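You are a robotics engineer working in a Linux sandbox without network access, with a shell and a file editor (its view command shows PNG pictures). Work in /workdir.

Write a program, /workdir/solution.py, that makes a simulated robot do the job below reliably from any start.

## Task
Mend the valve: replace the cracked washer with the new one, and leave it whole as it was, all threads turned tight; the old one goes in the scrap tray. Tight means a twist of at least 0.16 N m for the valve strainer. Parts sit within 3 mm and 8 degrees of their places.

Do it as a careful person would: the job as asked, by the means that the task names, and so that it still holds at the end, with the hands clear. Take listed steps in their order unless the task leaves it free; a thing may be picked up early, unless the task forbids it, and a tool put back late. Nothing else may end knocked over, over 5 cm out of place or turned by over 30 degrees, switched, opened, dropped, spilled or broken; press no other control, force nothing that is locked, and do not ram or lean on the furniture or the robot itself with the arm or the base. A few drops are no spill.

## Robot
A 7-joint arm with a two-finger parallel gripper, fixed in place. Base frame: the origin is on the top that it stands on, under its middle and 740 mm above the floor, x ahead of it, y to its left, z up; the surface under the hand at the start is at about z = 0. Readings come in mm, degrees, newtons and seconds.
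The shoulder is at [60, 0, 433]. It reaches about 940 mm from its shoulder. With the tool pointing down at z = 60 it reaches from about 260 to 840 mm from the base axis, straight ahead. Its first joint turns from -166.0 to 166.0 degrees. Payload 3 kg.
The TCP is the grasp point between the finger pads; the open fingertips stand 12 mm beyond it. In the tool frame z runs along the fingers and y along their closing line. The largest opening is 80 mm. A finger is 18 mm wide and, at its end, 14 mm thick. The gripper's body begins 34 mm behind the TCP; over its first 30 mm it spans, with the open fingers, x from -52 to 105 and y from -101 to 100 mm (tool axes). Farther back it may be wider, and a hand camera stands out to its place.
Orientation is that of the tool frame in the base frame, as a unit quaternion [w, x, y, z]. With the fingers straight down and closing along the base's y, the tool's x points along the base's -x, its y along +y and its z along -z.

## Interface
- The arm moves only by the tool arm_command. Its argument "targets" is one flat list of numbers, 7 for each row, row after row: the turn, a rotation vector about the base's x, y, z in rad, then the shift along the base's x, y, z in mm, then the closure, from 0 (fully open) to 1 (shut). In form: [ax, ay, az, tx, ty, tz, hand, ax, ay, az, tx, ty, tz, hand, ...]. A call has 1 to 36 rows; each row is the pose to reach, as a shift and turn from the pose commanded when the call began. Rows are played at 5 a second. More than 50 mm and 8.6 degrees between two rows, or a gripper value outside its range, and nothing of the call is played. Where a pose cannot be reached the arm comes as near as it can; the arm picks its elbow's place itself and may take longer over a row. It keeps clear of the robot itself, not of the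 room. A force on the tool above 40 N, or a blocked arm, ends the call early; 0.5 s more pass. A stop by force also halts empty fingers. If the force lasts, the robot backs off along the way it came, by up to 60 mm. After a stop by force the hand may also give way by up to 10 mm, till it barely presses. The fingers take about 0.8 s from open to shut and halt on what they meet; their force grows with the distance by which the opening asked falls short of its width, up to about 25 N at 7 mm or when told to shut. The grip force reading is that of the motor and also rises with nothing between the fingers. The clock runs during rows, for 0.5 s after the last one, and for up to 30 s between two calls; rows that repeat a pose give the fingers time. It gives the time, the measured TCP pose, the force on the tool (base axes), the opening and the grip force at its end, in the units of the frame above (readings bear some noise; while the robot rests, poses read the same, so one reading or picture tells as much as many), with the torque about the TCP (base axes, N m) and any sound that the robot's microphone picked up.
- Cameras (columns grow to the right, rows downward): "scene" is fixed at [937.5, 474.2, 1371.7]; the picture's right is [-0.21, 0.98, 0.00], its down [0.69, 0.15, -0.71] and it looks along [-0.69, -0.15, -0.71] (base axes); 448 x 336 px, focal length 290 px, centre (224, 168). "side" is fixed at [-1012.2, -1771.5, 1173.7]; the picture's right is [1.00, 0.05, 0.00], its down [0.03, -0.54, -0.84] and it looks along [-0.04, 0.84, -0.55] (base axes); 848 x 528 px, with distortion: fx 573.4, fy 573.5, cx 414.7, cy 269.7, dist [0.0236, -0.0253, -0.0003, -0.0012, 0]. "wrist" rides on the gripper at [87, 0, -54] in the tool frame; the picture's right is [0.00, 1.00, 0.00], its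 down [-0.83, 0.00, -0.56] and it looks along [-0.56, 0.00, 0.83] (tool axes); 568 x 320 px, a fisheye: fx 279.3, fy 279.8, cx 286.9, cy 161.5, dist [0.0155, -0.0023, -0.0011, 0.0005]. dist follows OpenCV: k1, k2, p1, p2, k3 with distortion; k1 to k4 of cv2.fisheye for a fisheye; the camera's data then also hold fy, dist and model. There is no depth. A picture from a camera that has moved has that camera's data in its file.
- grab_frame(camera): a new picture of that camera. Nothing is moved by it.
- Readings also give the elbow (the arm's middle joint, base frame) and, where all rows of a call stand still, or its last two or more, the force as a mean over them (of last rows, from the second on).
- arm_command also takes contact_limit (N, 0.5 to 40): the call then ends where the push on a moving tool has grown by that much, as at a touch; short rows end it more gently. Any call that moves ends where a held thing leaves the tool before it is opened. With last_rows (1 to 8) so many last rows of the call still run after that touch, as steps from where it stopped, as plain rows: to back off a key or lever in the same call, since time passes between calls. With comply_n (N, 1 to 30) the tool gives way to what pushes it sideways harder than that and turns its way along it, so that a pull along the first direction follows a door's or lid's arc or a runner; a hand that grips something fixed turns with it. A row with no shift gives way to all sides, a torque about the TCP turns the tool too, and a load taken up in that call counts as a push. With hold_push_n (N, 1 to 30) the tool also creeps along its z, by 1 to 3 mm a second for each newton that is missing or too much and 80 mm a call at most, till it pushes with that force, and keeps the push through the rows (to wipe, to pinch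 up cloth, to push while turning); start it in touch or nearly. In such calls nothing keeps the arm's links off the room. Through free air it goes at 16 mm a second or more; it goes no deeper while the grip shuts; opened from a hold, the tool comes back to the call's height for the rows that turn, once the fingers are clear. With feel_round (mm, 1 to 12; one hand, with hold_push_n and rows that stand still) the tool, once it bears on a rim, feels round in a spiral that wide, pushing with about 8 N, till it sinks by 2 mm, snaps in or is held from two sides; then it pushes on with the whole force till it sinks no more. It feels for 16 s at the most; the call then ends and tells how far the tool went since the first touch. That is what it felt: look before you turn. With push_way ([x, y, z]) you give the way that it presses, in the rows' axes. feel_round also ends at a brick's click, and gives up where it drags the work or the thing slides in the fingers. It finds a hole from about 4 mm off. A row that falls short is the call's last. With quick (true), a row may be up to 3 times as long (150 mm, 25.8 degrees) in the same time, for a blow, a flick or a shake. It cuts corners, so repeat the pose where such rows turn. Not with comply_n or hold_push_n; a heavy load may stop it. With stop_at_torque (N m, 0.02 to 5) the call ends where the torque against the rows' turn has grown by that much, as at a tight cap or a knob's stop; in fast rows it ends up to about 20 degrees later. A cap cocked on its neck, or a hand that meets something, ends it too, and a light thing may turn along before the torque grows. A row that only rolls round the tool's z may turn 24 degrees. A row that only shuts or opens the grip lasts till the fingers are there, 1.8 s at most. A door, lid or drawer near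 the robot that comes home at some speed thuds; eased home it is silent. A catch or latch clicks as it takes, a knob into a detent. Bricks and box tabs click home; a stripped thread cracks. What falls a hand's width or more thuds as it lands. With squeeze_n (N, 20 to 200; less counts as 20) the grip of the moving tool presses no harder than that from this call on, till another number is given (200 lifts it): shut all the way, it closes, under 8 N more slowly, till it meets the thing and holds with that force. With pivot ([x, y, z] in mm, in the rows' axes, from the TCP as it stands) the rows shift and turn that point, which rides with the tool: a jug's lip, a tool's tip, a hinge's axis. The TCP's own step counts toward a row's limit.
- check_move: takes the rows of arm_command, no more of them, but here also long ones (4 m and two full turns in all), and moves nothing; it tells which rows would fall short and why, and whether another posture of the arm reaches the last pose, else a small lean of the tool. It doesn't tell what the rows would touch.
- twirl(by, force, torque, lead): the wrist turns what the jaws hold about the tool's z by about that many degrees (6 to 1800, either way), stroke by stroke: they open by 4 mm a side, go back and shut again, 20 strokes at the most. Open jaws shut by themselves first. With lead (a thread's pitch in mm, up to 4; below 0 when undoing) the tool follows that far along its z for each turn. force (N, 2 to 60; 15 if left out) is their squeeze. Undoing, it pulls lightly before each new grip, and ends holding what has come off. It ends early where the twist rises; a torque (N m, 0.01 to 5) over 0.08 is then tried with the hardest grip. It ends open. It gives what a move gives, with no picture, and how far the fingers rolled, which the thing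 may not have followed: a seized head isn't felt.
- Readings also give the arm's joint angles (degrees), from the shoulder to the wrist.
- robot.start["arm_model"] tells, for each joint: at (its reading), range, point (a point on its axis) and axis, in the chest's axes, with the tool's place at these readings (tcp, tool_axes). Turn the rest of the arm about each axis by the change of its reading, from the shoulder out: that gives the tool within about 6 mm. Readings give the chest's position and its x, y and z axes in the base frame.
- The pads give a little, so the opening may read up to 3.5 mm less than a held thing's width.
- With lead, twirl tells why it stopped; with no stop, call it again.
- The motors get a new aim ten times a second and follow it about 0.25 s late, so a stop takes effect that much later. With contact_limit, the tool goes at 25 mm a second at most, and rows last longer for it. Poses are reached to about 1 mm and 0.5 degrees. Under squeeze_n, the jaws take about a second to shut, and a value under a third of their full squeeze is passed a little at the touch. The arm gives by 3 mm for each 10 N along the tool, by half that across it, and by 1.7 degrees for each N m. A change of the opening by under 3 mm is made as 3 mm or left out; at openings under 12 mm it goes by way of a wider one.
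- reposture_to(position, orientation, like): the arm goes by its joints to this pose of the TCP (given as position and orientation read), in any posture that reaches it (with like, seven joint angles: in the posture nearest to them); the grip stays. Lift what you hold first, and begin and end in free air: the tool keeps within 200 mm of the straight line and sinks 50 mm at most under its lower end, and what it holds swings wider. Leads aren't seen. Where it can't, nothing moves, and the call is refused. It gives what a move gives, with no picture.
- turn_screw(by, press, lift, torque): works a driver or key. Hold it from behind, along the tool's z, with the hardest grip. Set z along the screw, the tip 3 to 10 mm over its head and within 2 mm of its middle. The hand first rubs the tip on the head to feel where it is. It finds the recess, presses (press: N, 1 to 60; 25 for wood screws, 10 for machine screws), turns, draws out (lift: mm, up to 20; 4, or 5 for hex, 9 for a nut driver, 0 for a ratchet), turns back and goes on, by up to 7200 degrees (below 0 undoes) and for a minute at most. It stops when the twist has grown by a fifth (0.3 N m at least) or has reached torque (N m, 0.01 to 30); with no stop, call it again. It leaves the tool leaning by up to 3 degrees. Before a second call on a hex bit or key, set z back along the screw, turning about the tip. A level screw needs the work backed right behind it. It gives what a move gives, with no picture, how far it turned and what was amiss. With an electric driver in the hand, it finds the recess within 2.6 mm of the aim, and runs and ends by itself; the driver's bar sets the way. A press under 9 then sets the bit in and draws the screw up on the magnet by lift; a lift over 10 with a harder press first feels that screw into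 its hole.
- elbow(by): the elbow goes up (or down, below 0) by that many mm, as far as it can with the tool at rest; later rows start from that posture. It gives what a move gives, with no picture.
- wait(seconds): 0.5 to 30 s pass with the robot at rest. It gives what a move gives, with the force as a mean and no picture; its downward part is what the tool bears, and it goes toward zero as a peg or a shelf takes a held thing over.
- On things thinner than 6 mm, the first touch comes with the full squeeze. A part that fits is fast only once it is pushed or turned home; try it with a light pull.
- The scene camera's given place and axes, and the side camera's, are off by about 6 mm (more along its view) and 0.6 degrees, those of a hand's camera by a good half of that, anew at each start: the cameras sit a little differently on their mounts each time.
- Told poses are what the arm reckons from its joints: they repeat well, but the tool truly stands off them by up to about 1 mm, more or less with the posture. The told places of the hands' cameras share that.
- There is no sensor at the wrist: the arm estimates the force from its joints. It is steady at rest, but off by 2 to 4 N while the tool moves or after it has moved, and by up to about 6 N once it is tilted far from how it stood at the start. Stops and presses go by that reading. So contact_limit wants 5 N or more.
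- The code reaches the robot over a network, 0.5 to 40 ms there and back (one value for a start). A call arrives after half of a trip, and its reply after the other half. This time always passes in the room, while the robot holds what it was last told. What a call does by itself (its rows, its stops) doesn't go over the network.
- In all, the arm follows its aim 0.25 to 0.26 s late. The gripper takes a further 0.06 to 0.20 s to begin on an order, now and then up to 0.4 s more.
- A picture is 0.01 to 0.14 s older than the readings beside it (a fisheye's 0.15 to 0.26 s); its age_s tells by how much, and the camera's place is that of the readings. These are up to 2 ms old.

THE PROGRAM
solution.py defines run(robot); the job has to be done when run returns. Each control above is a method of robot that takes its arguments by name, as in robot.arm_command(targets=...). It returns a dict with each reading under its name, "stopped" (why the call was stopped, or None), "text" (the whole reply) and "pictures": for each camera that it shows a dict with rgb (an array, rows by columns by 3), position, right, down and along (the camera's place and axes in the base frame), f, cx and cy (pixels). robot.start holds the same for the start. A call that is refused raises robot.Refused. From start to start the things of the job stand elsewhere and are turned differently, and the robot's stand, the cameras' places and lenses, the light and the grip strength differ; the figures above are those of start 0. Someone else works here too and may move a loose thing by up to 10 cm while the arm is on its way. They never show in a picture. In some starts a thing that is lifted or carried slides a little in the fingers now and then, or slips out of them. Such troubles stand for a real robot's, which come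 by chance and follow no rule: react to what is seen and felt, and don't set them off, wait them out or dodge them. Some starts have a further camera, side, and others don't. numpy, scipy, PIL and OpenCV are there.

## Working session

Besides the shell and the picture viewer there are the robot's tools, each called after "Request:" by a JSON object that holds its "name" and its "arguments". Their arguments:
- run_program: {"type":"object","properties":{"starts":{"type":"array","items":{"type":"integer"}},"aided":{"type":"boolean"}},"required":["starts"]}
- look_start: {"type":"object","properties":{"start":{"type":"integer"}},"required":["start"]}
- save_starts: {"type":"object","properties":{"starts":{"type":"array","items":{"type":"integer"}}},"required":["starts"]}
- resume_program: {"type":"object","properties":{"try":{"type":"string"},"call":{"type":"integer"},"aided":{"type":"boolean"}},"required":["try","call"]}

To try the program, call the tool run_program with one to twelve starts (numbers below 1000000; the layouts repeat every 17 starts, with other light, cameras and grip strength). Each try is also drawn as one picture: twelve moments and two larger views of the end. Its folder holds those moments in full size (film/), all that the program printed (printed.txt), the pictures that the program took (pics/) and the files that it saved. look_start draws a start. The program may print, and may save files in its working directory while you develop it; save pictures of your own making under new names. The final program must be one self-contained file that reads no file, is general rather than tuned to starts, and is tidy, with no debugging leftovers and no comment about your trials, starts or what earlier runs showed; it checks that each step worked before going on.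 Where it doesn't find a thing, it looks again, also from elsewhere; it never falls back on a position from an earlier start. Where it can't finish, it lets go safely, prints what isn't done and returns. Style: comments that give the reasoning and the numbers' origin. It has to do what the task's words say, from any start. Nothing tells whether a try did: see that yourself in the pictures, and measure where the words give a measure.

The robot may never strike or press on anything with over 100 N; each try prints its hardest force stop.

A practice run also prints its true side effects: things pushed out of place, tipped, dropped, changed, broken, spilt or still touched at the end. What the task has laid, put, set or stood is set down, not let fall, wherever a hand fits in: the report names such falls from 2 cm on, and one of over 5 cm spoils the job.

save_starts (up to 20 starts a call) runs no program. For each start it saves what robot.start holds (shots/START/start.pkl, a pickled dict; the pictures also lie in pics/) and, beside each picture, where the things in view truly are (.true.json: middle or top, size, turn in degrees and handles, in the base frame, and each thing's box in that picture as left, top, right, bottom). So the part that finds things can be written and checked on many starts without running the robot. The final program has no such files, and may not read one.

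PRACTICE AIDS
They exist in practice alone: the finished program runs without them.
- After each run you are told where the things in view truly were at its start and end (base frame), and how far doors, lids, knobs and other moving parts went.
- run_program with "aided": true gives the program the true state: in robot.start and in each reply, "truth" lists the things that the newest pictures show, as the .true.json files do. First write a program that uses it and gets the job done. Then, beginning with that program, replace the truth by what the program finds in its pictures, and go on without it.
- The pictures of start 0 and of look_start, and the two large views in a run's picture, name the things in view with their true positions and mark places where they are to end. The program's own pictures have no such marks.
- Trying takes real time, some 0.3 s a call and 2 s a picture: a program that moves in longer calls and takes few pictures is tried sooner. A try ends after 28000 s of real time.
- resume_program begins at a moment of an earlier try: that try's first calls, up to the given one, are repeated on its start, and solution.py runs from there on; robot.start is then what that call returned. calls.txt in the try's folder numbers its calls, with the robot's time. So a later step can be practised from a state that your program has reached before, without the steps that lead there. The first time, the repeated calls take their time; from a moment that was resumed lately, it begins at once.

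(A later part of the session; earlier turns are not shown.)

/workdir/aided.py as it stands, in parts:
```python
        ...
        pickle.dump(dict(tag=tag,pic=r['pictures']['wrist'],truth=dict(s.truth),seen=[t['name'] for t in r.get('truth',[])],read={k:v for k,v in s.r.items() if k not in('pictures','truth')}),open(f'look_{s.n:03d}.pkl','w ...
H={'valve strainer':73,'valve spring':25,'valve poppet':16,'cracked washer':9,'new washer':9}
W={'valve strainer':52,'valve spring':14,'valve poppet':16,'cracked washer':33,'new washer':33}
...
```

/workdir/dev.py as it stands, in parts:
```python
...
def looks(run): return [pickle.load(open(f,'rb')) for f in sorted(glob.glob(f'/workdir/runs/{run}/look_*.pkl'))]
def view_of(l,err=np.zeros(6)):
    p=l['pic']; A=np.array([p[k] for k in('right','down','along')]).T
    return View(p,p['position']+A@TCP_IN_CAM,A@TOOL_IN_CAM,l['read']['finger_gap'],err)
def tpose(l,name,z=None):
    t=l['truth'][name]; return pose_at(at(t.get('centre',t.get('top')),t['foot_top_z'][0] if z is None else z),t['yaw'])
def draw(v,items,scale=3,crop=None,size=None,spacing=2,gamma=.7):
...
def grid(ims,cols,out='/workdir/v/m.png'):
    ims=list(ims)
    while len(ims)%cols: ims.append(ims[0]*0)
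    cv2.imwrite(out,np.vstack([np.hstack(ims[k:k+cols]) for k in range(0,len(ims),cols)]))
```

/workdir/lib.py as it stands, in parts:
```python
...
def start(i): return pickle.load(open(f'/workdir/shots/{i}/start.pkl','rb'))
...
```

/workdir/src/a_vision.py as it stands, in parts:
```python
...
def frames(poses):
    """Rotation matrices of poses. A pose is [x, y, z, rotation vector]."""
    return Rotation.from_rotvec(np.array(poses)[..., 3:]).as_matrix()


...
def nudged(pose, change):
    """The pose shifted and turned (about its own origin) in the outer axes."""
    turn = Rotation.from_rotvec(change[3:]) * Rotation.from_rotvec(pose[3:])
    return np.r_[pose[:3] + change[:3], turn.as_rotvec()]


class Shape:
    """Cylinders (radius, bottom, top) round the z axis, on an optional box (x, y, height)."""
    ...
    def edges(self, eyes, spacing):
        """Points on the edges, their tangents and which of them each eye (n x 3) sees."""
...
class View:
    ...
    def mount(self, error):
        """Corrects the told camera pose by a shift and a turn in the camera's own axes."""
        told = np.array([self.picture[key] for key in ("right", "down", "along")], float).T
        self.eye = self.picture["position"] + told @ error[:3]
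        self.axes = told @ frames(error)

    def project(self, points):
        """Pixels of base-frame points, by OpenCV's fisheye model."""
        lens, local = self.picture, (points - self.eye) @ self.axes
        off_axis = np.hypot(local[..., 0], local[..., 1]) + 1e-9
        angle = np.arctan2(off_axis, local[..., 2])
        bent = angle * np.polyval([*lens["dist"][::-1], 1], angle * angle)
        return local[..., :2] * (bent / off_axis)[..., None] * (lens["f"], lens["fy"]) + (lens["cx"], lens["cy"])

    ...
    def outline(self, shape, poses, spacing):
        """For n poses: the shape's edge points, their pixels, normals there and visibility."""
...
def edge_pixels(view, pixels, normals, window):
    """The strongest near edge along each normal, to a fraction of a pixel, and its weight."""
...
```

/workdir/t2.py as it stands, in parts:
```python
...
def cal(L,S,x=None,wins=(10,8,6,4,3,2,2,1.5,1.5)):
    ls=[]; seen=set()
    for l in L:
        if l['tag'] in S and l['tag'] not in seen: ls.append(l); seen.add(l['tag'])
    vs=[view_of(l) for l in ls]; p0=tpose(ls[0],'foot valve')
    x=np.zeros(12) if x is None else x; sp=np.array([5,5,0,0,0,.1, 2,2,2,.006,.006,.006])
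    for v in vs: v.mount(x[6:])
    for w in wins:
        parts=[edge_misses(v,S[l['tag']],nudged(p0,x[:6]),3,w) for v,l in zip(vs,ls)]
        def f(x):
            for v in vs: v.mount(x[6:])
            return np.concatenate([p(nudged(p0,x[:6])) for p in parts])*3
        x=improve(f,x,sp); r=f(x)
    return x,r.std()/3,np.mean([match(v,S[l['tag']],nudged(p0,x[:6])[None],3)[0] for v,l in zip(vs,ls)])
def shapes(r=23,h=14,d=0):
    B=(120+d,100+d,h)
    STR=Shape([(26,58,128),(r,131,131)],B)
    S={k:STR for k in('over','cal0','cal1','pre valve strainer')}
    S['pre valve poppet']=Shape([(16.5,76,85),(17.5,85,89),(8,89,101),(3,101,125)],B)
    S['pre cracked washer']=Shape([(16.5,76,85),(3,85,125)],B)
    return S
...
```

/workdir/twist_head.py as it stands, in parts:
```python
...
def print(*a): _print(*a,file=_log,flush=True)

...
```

View /workdir/v/m.png

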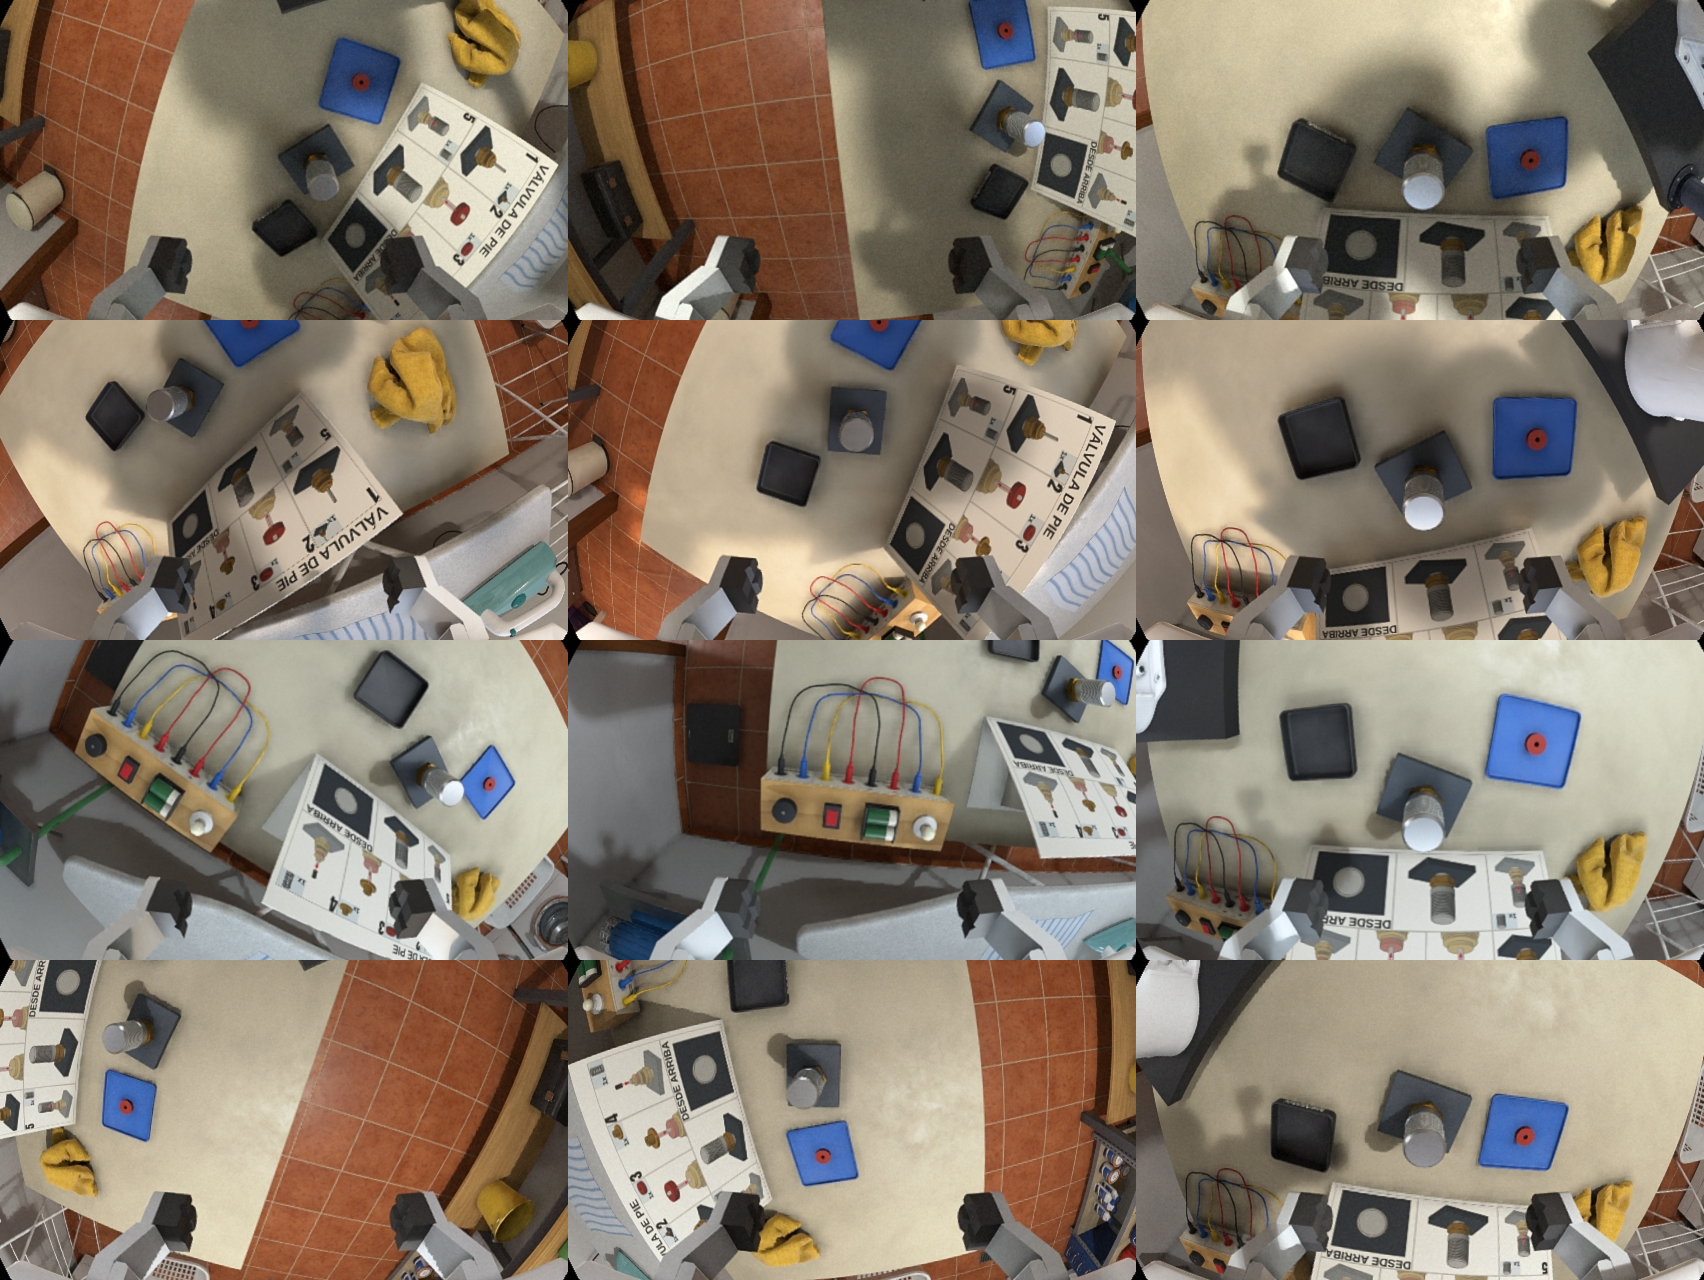

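View /workdir/v/m2.png

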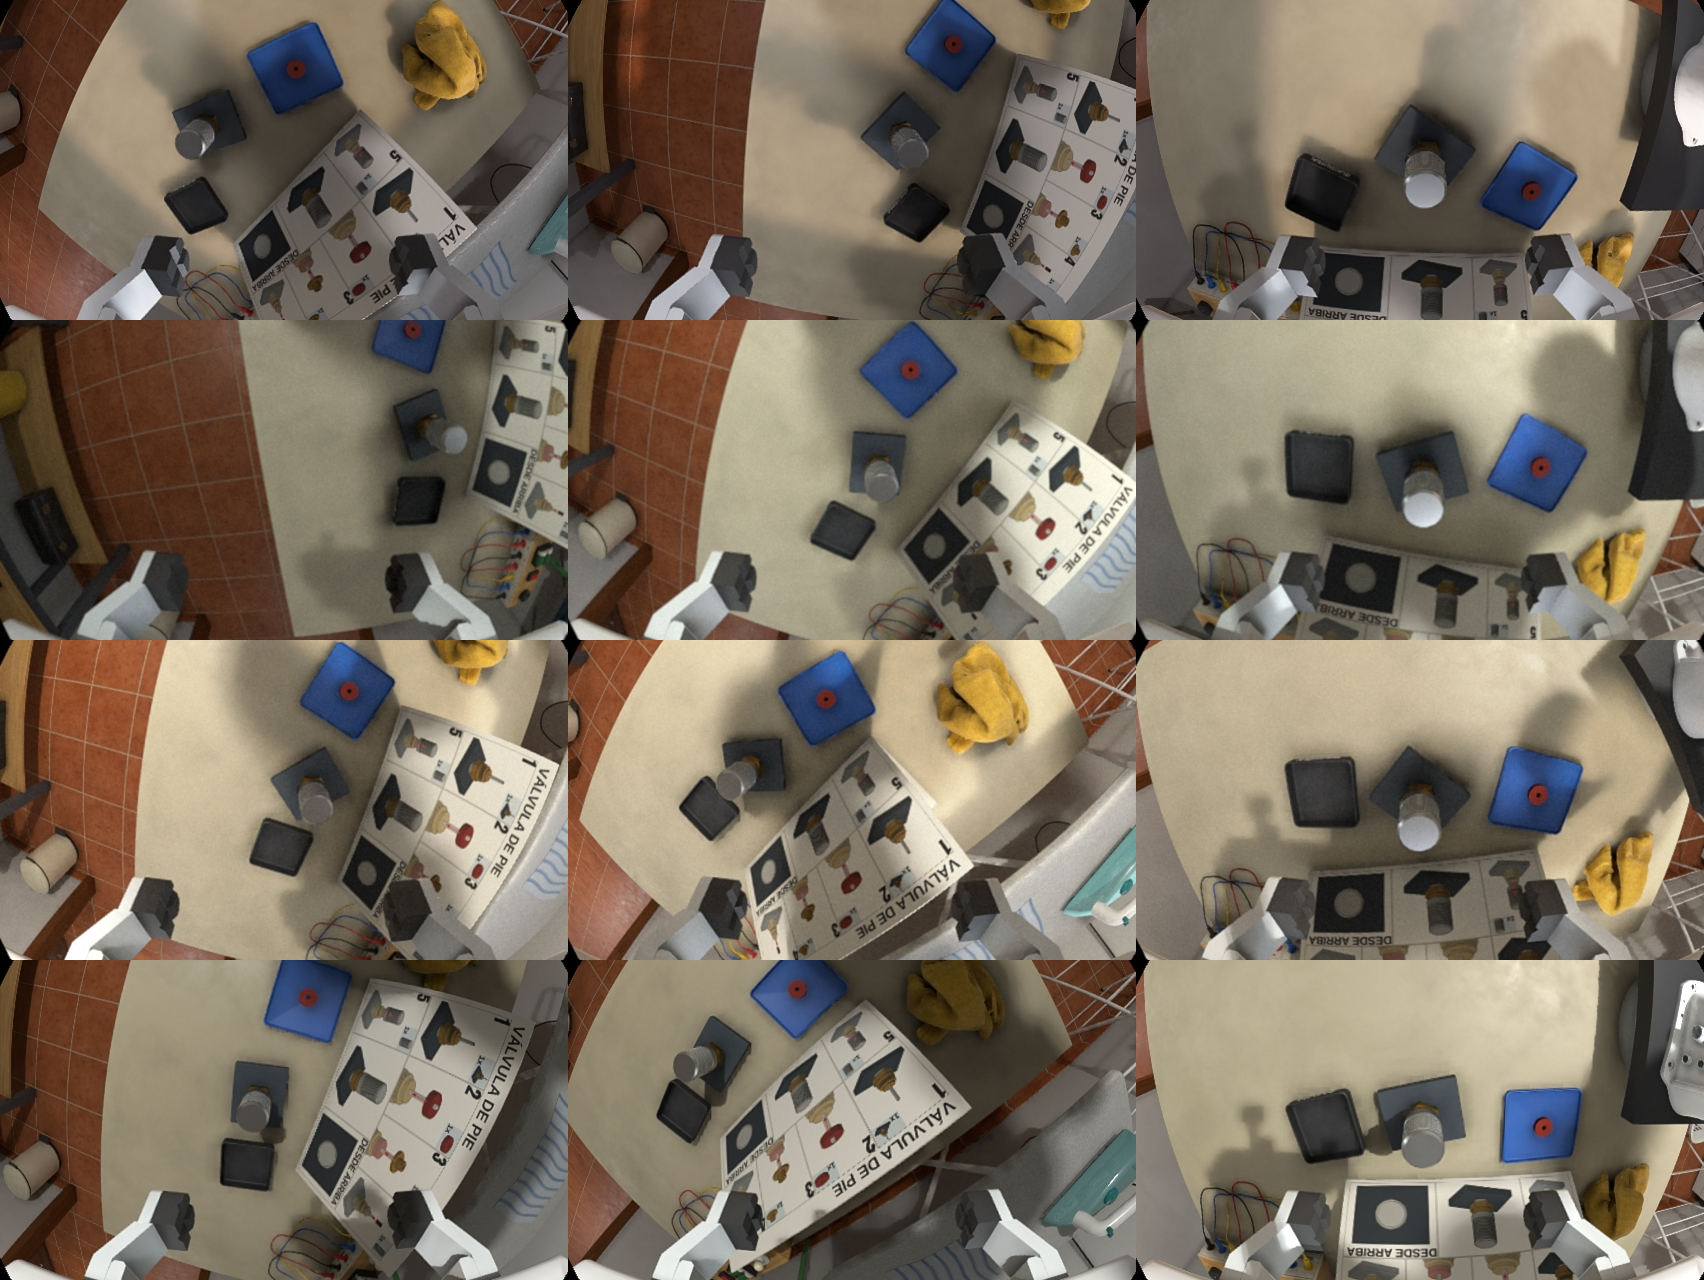

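```bash
cd /workdir && cat > t4.py <<'E'
from dev import *
import sys
L=looks(sys.argv[1])
ims=[]
for i,l in enumerate(L):
    if i<5: continue
    im=l['pic']['rgb'][:,:,::-1][20:320,187:387].copy()
    im=(255*(im/255)**.8).astype(np.uint8)
    cv2.putText(im,f"{i} {l['tag'].replace('valve ','')}",(2,12),0,.45,(0,0,255),1)
    ims.append(im)
grid(ims,10,'v/m.png')
E
python t4.py 010_start0
```

```text
(no output)
```

View /workdir/v/m.png

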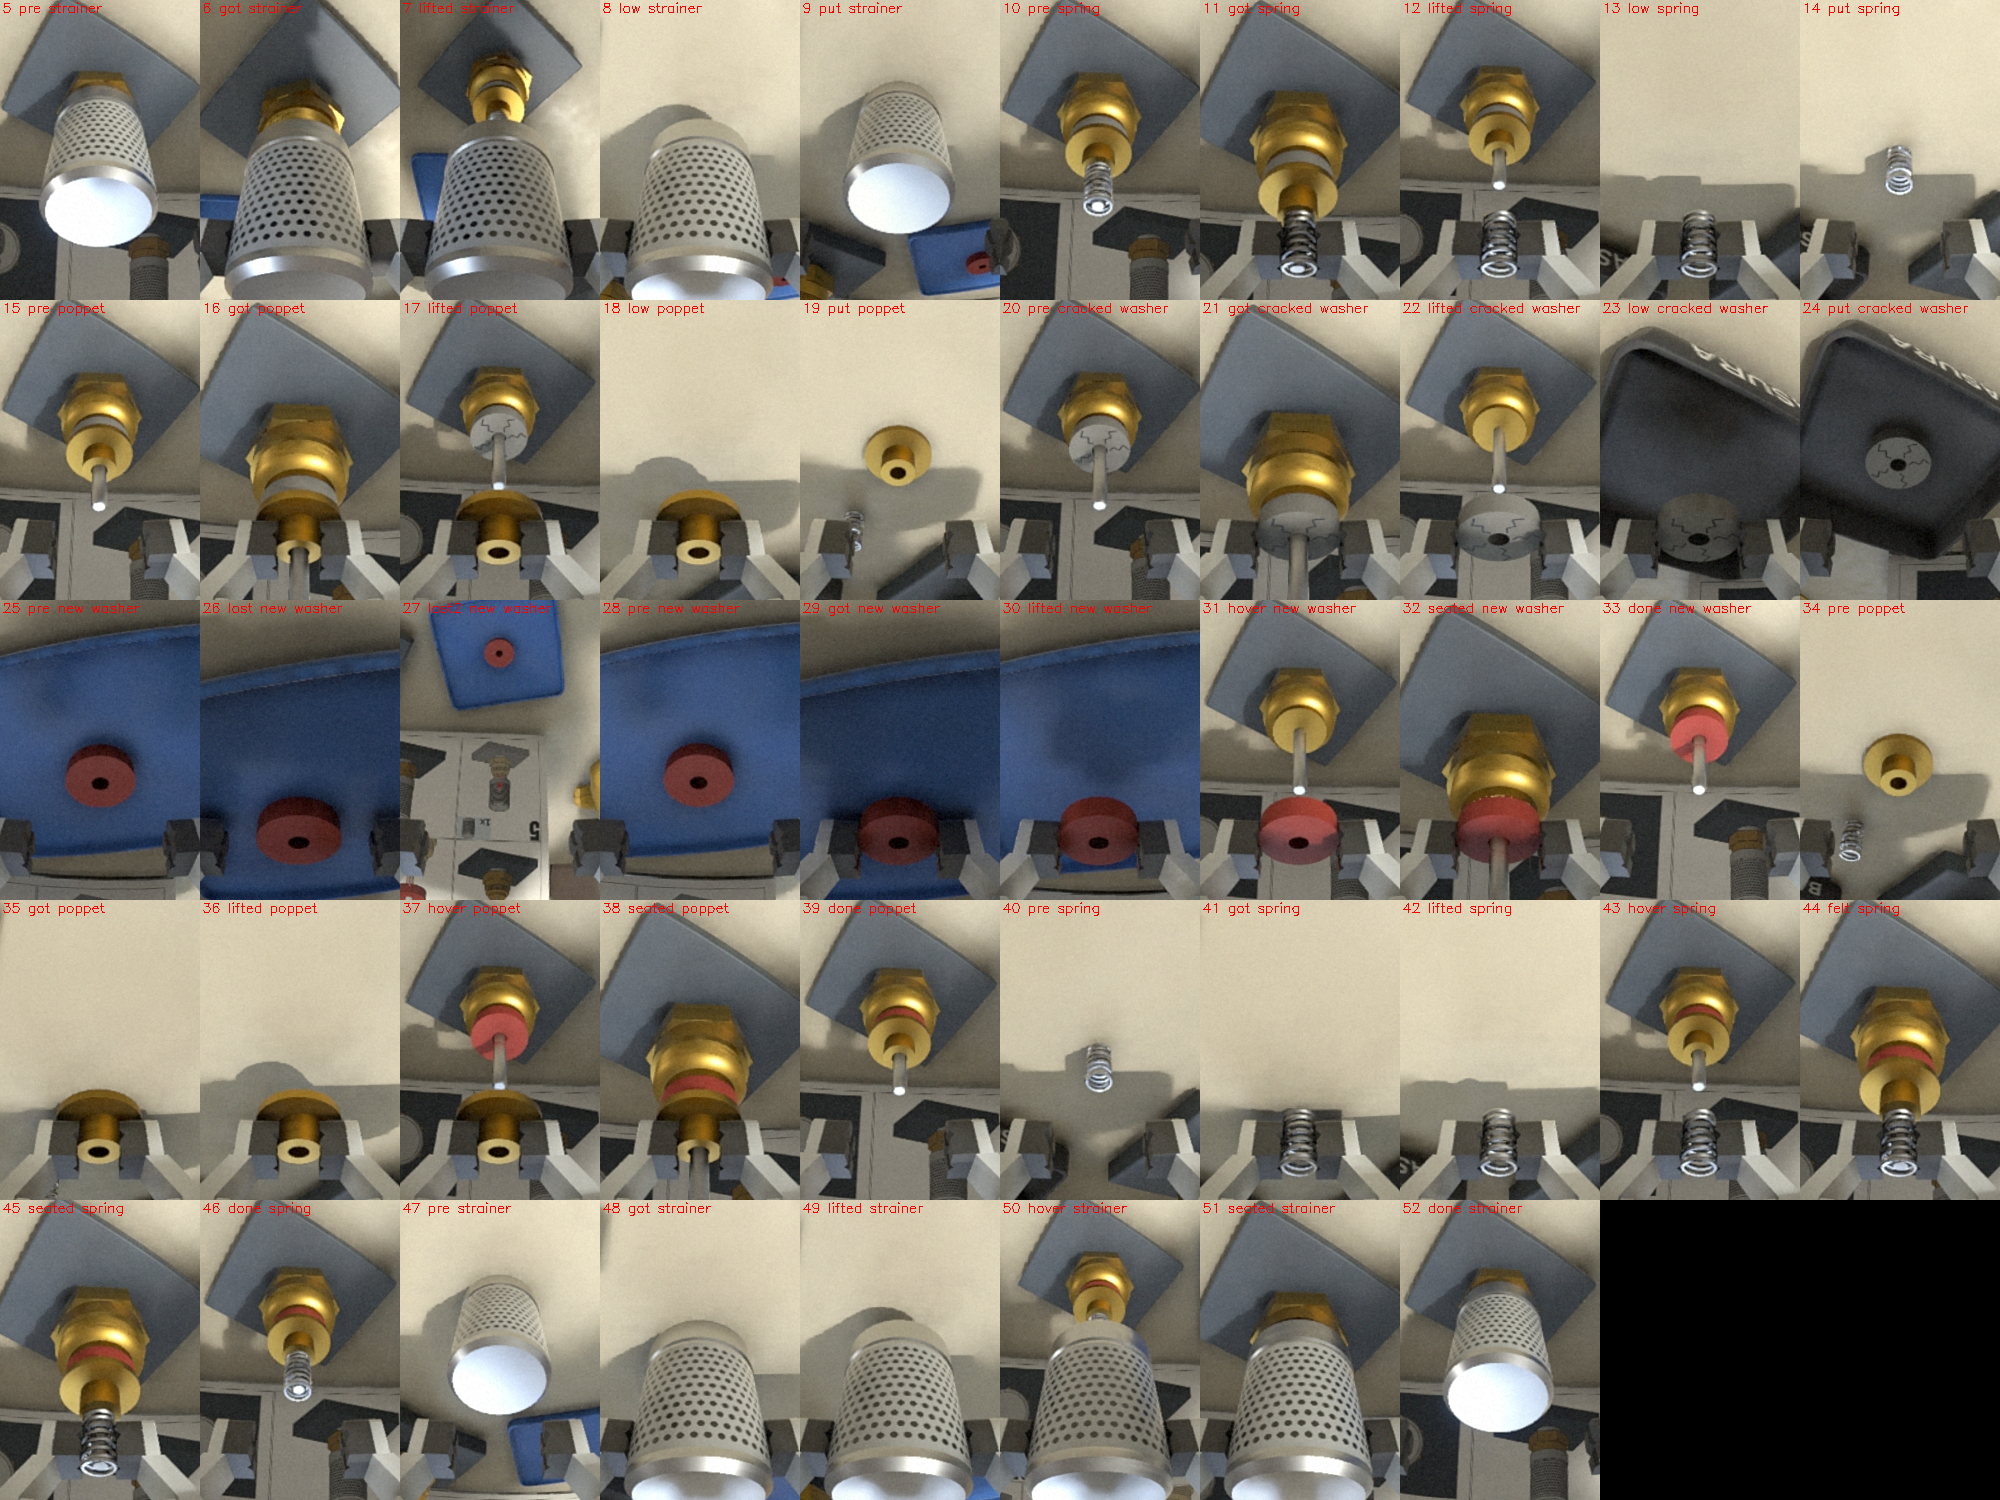

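```bash
cd /workdir && cat > t5.py <<'E'
from dev import *
from t2 import cal,shapes
LL=[looks(f'010_start{s}') for s in range(8)]
X=[cal(L[:30],shapes(22.5,18))[0] for L in LL]
pickle.dump(X,open('errs.pkl','wb'))
ims=[]
for s in (0,1,2,4):
    L=LL[s]; x=X[s]
    for tag in ('pre valve strainer','put valve strainer','got valve spring','lifted cracked washer'):
        l=[l for l in L if l['tag']==tag][0]; v=view_of(l,x[6:])
        ims.append(draw(v,[],3.2,crop=(222,80,130,225)))
grid(ims[:8],4)
E
python t5.py
```

```text
(no output)
```

View /workdir/v/m.png

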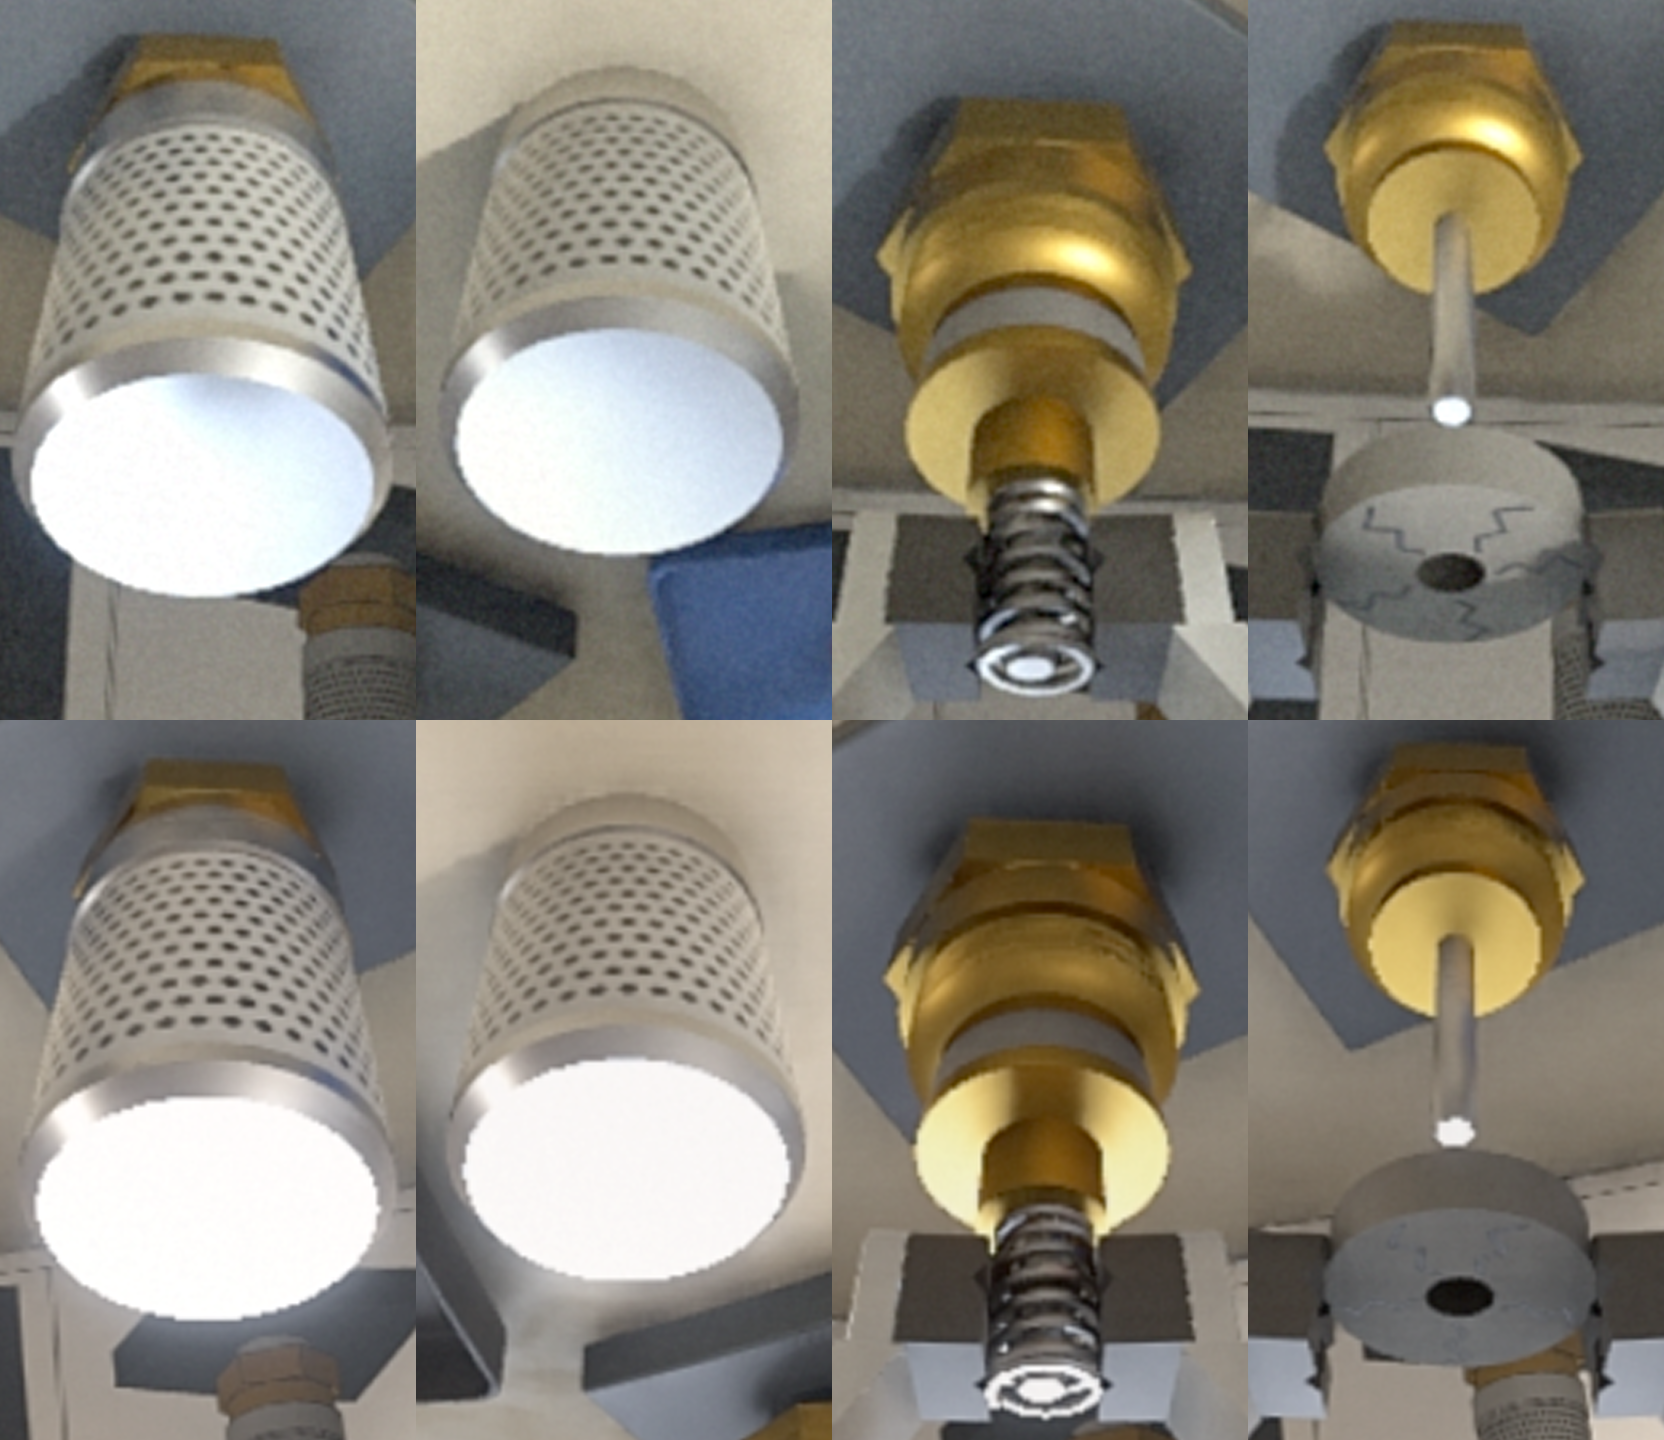

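```bash
cd /workdir && cat > t6.py <<'E'
from dev import *
import sys
P0=dict(L=120,W=100,h=18,r1=26,z1=12,r2=25,z2=69,r3=22,z3=73,sr=16.5,sz=76,wr=16.5,wh=9,hr=3.75,pr=17.5,ph=4,ur=8,uh=16,tr=3,tt=2.2,tz=125,nr=16.5,nh=9,nz=4,sf=58)
K=list(P0)
def build(P,kind):
    globals().update({'_'+k:v for k,v in P.items()})
    B=(_L,_W,_h)
    st=lambda z:[(_r1,z,z+_z1),(_r2,z+_z1,z+_z2),(_r3,z+_z3,z+_z3)]
    w=_sz+_wh
    if kind=='closed': return Shape(st(_sf),B)
    if kind=='strainer': return Shape(st(0))
    if kind=='bare': return Shape([(_sr,_sz,_sz),(_tr,_sz,_tz-1),(_tt,_tz,_tz)],B)
    if kind=='washered': return Shape([(_wr,_sz,w),(_tr,w,_tz-1),(_tt,_tz,_tz)],B)
    if kind=='poppeted': return Shape([(_wr,_sz,w),(_pr,w,w+_ph),(_ur,w+_ph,w+_uh),(_tr,w+_uh,_tz-1),(_tt,_tz,_tz)],B)
    if kind=='sprung': return Shape([(_wr,_sz,w),(_pr,w,w+_ph),(_ur,w+_ph,w+_uh)],B)
    if kind=='poppet': return Shape([(_pr,0,_ph),(_ur,_ph,_uh),(_hr,_uh,_uh)])
    if kind=='new': return Shape([(_nr,_nz,_nz+_nh),(_hr,_nz+_nh,_nz+_nh)])
T={'survey0':('closed',0),'survey1':('closed',0),'over':('closed',0),'cal0':('closed',0),'cal1':('closed',0),'pre valve strainer':('closed',0),
'pre valve spring':('sprung',1),'got valve spring':('sprung',1),'lifted valve spring':('poppeted',1),'pre valve poppet':('poppeted',1),'lifted valve poppet':('washered',1),'pre cracked washer':('washered',1),'lifted cracked washer':('bare',1),
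'put valve strainer':('strainer',2),'put valve poppet':('poppet',3),'pre new washer':('new',4)}
NM={0:'foot valve',1:'foot valve',2:'valve strainer',3:'valve poppet',4:'new washer'}
X=pickle.load(open('errs.pkl','rb'))
D=[]
for s in range(8):
    L=looks(f'010_start{s}'); its={}; p0={}
    for l in L[:30]:
        if l['tag'] in T and l['tag'] not in its:
            k,g=T[l['tag']]; its[l['tag']]=(view_of(l),k,g); p0.setdefault(g,tpose(l,NM[g],0))
    x=np.zeros(21); x[:6]=X[s][6:]
    D.append([its,p0,x])
sp=np.r_[2,2,2,.006,.006,.006,[3,3,.1]*5]
def pose(p0,x,g): c=x[6+3*g:9+3*g]; return nudged(p0[g],np.r_[c[:2],0,0,0,c[2]])
def rawmiss(v,shape,pose,win):
    local,px,nr,seen=(a[0] for a in v.outline(shape,pose[None],2.5))
    if not seen.any(): return None
    found,w=edge_pixels(v,px[seen],nr[seen],win)
    w=np.sqrt(w)/(1+((found-px[seen])**2).sum(1)/(.5*win)**2)
    def f(sh,po):
        loc=sh.edges(((v.eye-pose[:3])@frames(pose))[None],2.5)[0][0]
        if len(loc)!=len(seen): return None
        return w*((v.project(po[:3]+loc[seen]@frames(po).T)-found)*nr[seen]).sum(1)
    return f
P=dict(P0); P={k:v+.013 for k,v in P.items()}
for it,win in enumerate((4,3,3,2,2,2,1.5,1.5,1.5,1.5)):
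    N=len(K)+21*8; H=np.zeros((N,N)); b=np.zeros(N); rs=[]
    for s,(its,p0,x) in enumerate(D):
        o=len(K)+21*s
        for tag,(v,k,g) in its.items():
            v.mount(x[:6]); sh=build(P,k); po=pose(p0,x,g); f=rawmiss(v,sh,po,win)
            if f is None: continue
            r=f(sh,po); J=np.zeros((len(r),N)); rs.append(r)
            for i,key in enumerate(K):
                q=f(build({**P,key:P[key]+1e-3},k),po)
                if q is not None: J[:,i]=(q-r)/1e-3
            for i in list(range(6))+list(range(6+3*g,9+3*g)):
                y=x.copy(); y[i]+=sp[i]*1e-3; v.mount(y[:6]); J[:,o+i]=(f(sh,pose(p0,y,g))-r)/(sp[i]*1e-3)
            H+=J.T@J*4; b+=J.T@r*4
        H[o:o+21,o:o+21]+=np.diag(1/sp**2); b[o:o+21]+=x/sp**2
    ps=np.array([.3 if k in('tz','z3','sf','sz','nz') else 2 for k in K])
    H[:len(K),:len(K)]+=np.diag(1/ps**2); b[:len(K)]+=np.array([P[k]-P0[k] for k in K])/ps**2
    d=np.linalg.solve(H,b)
    for i,k in enumerate(K): P[k]-=d[i]
    for s in range(8): D[s][2]=D[s][2]-d[len(K)+21*s:][:21]
    print(win,np.concatenate(rs).std().round(3))
print({k:round(float(v),2) for k,v in P.items()})
C=np.sqrt(np.diag(np.linalg.inv(H))); print(C[len(K):][:21])
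for its,p0,x in D: print(x[:3],np.degrees(x[3:6]),x[6:].reshape(5,3)[:,:2].ravel())
pickle.dump([np.r_[np.zeros(6),x[:6]] for _,_,x in D],open('errs.pkl','wb'))
E
time python t6.py
```

```text
4 0.59
3 0.409
3 0.389
2 0.285
2 0.282
2 0.28
1.5 0.224
1.5 0.223
1.5 0.222
1.5 0.222
{'L': 119.35, 'W': 99.08, 'h': 18.68, 'r1': 25.76, 'z1': 13.24, 'r2': 25.22, 'z2': 70.19, 'r3': 22.04, 'z3': 73.2, 'sr': 16.05, 'sz': 75.56, 'wr': 16.48, 'wh': 9.11, 'hr': 3.95, 'pr': 17.53, 'ph': 3.84, 'ur': 8.47, 'uh': 15.87, 'tr': 3.52, 'tt': 2.62, 'tz': 124.45, 'nr': 16.48, 'nh': 8.71, 'nz': 4.17, 'sf': 57.71}
[0.05 0.06 0.07 0.   0.   0.   0.03 0.03 0.   0.04 0.04 0.   0.05 0.05 0.1  0.06 0.06 0.1  0.19 0.19 0.1 ]
[ 2.39 -0.24 -2.71] [-0.24 -0.18  0.02] [-0.07 -0.08 -0.34  0.02 -0.56 -0.3  -0.57 -0.13 -0.71 -0.66]
[ 1.71 -0.2  -2.64] [-0.08 -0.41  0.04] [-0.19 -0.28 -0.08 -0.16 -0.62 -0.04 -0.26 -0.47 -0.81 -0.13]
[-0.81  0.58  2.89] [ 0.01  0.05 -0.23] [ 0.79 -0.13  0.95 -0.17  0.59 -0.16  1.17 -0.72  1.   -0.19]
[-2.67  2.27 -0.39] [-0.2   0.42 -0.3 ] [-0.03 -0.81 -0.21 -0.64 -0.91 -0.64 -0.35 -0.34 -0.42 -0.29]
[0.53 2.18 4.67] [-0.31 -0.07  0.31] [0.14 0.13 0.08 0.64 0.57 0.48 0.34 0.48 0.   0.  ]
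[0.59 2.72 2.41] [-0.08  0.19 -0.27] [ 0.13 -0.18 -0.08  0.05  0.78 -0.12  0.33  0.01  0.02 -0.04]
[3.32 1.53 7.21] [-0.21  0.17 -0.24] [-0.2   0.09  0.17  0.16 -0.85 -0.12  0.4   0.19 -0.24  0.4 ]
[-1.57  3.18 -0.38] [ 0.01  0.53 -0.02] [-0.5   0.62 -0.34  0.75 -0.21  0.41 -0.8   0.81 -0.51  0.09]
real	0m47.793s
user	1m29.022s
sys	0m1.604s
```

```bash
cd /workdir
python - <<'E'
import pickle
s=pickle.load(open('/workdir/shots/0/start.pkl','rb'))
m=s['arm_model']
print(m.keys() if isinstance(m,dict) else type(m))
for j in m['joints']: print(j)
print(s['text'][-600:])
E
grep -h "twirl" runs/010_start*/log.txt | cut -c1-600; grep -h -B2 -A3 "LOST" runs/010_start4/log.txt | cut -c1-330
```

```text
dict_keys(['at', 'range', 'point', 'axis', 'slides', 'tcp', 'tool_axes'])
twirl t 418.3 p [175.7, 492.4, 113.2] F [-1.0, 0.9, 0.0] Tz 0.12 gap 64.5 0.0 j [83.9, 30.3, -5.6, 133.3, 9.9, 16.8, -60.5] ['fingers rolled: 1.0', 'strokes: 2', 'stopped: the twist at the wrist rose to the torque asked for']
twirl t 479.6 p [453.1, 154.3, 113.3] F [0.1, 1.1, -0.4] Tz -0.06 gap 66.6 0.1 j [-8.3, 26.5, 21.0, 145.7, -44.9, 13.2, -18.4] ['fingers rolled: 1.0', 'strokes: 2', 'stopped: the twist at the wrist rose to the torque asked for']
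twirl t 417.8 p [480.8, 181.2, 113.0] F [-0.8, 0.9, 0.9] Tz -0.01 gap 65.2 0.0 j [10.3, 26.8, 9.3, 141.8, -19.7, 12.4, -35.2] ['fingers rolled: 1.0', 'strokes: 2', 'stopped: the twist at the wrist rose to the torque asked for']
twirl t 386.8 p [499.2, -179.7, 113.6] F [1.1, -0.6, -0.5] Tz 0.0 gap 64.6 0.0 j [-6.7, 28.3, -11.6, 138.7, 23.2, 14.4, -73.8] ['fingers rolled: 2.0', 'strokes: 2', 'stopped: the twist at the wrist rose to the torque asked for']
move [635.5 139.5 162.5] 95 t 157.5 p [635.8, 139.3, 163.1] F [-1.1, -0.2, -0.2] Tz -0.1 gap 15.9 29.0 j [7.2, 32.1, 6.2, 117.2, -6.4, 31.1, -77.1] 
move [635.5 139.5  47.5] 95 t 158.8 p [635.5, 139.9, 65.0] F [0.3, 0.9, -0.1] Tz -0.05 gap 0.0 22.9 j [8.4, 45.5, 4.5, 112.2, -8.6, 22.6, -75.5] ['heard: thud', 'stopped in row 4: the held thing left the tool; the commanded pose is now the measured one']
LOST valve poppet
grip 41 t 160.2 p [635.6, 139.7, 65.1] F [0.6, 0.9, -0.1] Tz -0.05 gap 41.2 0.1 j [8.4, 45.5, 4.5, 112.3, -8.6, 22.6, -75.5] 
LOOK 18 lost valve poppet
   T foot valve [481.0, 181.0, 63.0] -30.0 0Traceback (most recent call last):
  File "<stdin>", line 5, in <module>
KeyError: 'joints'
```

```bash
cd /workdir && python - <<'E'
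import pickle
s=pickle.load(open('/workdir/shots/0/start.pkl','rb'))
m=s['arm_model']
print(m['range'])
E
grep -h -B14 "^twirl" runs/010_start0/log.txt | cut -c1-260; grep -h "LOST" runs/010_start*/printed.txt; grep -h -B3 "LOST valve poppet" runs/010_start4/log.txt | cut -c1-300
```

```text
[[-164.0, 164.0], [-99.0, 99.0], [-164.0, 164.0], [6.0, 174.0], [-164.0, 164.0], [-33.0, 179.0], [-209.0, 119.0]]
grip 70 t 358.1 p [175.8, 492.1, 115.7] F [-0.8, 0.0, 0.0] Tz 0.15 gap 70.2 0.1 j [113.0, 35.7, -30.4, 130.6, 45.2, 24.2, 48.4] 
move [176. 492. 117.] 207 t 364.8 p [175.9, 492.3, 117.0] F [-0.7, 0.3, 0.3] Tz 0.22 gap 70.2 0.1 j [68.7, 29.7, 6.4, 133.3, -11.3, 17.7, -121.7] 
grip 0 t 366.7 p [176.1, 492.3, 117.1] F [-1.1, 0.1, 0.2] Tz 0.24 gap 50.2 24.7 j [68.7, 29.7, 6.4, 133.3, -11.3, 17.7, -121.7] 
move [176.  492.  115.8] -3 t 373.4 p [176.0, 492.2, 116.0] F [0.0, 0.6, 0.2] Tz 0.01 gap 50.2 24.8 j [112.3, 35.4, -29.7, 130.7, 45.1, 24.0, 48.2] 
grip 70 t 374.5 p [176.0, 492.1, 115.9] F [0.1, 0.1, 0.1] Tz 0.05 gap 70.2 0.0 j [112.2, 35.4, -29.7, 130.7, 45.1, 23.9, 48.2] 
move [176. 492. 117.] 207 t 381.3 p [175.5, 491.7, 116.8] F [0.2, -0.4, 1.1] Tz 0.16 gap 70.2 0.0 j [68.9, 29.7, 6.2, 133.5, -11.0, 17.4, -122.3] 
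grip 0 t 382.6 p [175.7, 491.9, 117.0] F [0.5, 0.6, 0.1] Tz 0.17 gap 50.2 24.3 j [69.0, 29.7, 6.2, 133.4, -10.9, 17.4, -121.9] 
move [176.  492.  115.8] -3 t 389.3 p [176.3, 492.0, 116.1] F [0.8, -1.0, 1.0] Tz 0.13 gap 50.2 24.8 j [113.3, 35.8, -30.8, 130.4, 46.2, 24.6, 47.3] 
grip 70 t 390.6 p [176.3, 492.0, 116.1] F [0.4, -0.8, 0.7] Tz 0.17 gap 70.2 0.1 j [113.2, 35.8, -30.8, 130.4, 46.2, 24.6, 47.3] 
move [176. 492. 117.] 207 t 397.4 p [175.7, 492.1, 117.2] F [0.3, 0.2, -0.9] Tz 0.05 gap 70.2 0.0 j [68.9, 29.7, 6.3, 133.4, -11.2, 17.5, -121.9] 
grip 0 t 399.0 p [176.1, 492.0, 117.2] F [0.2, 0.5, 0.0] Tz 0.16 gap 50.2 25.2 j [68.8, 29.7, 6.3, 133.4, -11.1, 17.5, -121.9] 
move [176.  492.  115.8] -3 t 403.2 p [176.2, 491.9, 116.8] F [-1.0, -0.7, 0.4] Tz -0.17 gap 50.5 24.9 j [91.2, 30.4, -11.6, 133.1, 19.1, 18.1, -42.7] ['stopped in row 16: the torque grew by the amount asked; the commanded pose is now the measured one']
grip 70 t 404.5 p [176.2, 491.9, 116.7] F [-0.1, 0.7, -0.5] Tz 0.0 gap 70.5 0.0 j [91.0, 30.3, -11.5, 133.1, 19.0, 18.1, -43.1] 
move [176. 492. 113.] 137 t 406.0 p [175.8, 492.2, 113.3] F [0.2, 1.6, -0.7] Tz 0.1 gap 70.5 0.1 j [83.2, 30.3, -5.1, 133.1, 8.7, 17.3, -67.1] 
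twirl t 418.3 p [175.7, 492.4, 113.2] F [-1.0, 0.9, 0.0] Tz 0.12 gap 64.5 0.0 j [83.9, 30.3, -5.6, 133.3, 9.9, 16.8, -60.5] ['fingers rolled: 1.0', 'strokes: 2', 'stopped: the twist at the wrist rose to the torque asked for']
LOST new washer 200.1 [49.4, 372.1, 19.2]
LOST new washer 202.8 [266.6, -7.2, 38.8]
LOST new washer 222.3 [265.5, -6.5, 39.8]
LOST new washer 242.3 [266.2, -7.5, 41.2]
LOST new washer 204.8 [142.2, 645.9, 19.0]
LOST new washer 221.6 [141.8, 646.2, 18.9]
LOST new washer 238.1 [141.9, 646.0, 19.2]
LOST new washer 203.5 [593.9, 256.5, 19.3]
LOST new washer 224.8 [546.2, 246.4, 21.7]
LOST valve poppet 158.8 [635.5, 139.9, 65.0]
LOST new washer 196.7 [292.9, 199.7, 19.1]
LOST new washer 217.4 [280.7, 226.8, 18.9]
LOST new washer 234.1 [279.9, 226.6, 19.1]
LOST new washer 204.7 [190.3, -241.6, 18.9]
LOST new washer 223.0 [190.0, -241.0, 19.0]
LOST new washer 241.2 [189.7, -241.3, 19.2]
   T valve parts dish [294.0, 235.0, 5.0] -22.0 0
move [635.5 139.5 162.5] 95 t 157.5 p [635.8, 139.3, 163.1] F [-1.1, -0.2, -0.2] Tz -0.1 gap 15.9 29.0 j [7.2, 32.1, 6.2, 117.2, -6.4, 31.1, -77.1] 
move [635.5 139.5  47.5] 95 t 158.8 p [635.5, 139.9, 65.0] F [0.3, 0.9, -0.1] Tz -0.05 gap 0.0 22.9 j [8.4, 45.5, 4.5, 112.2, -8.6, 22.6, -75.5] ['heard: thud', 'stopped in row 4: the held thing left the tool; the commanded pose is now the measured one']
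LOST valve poppet
```

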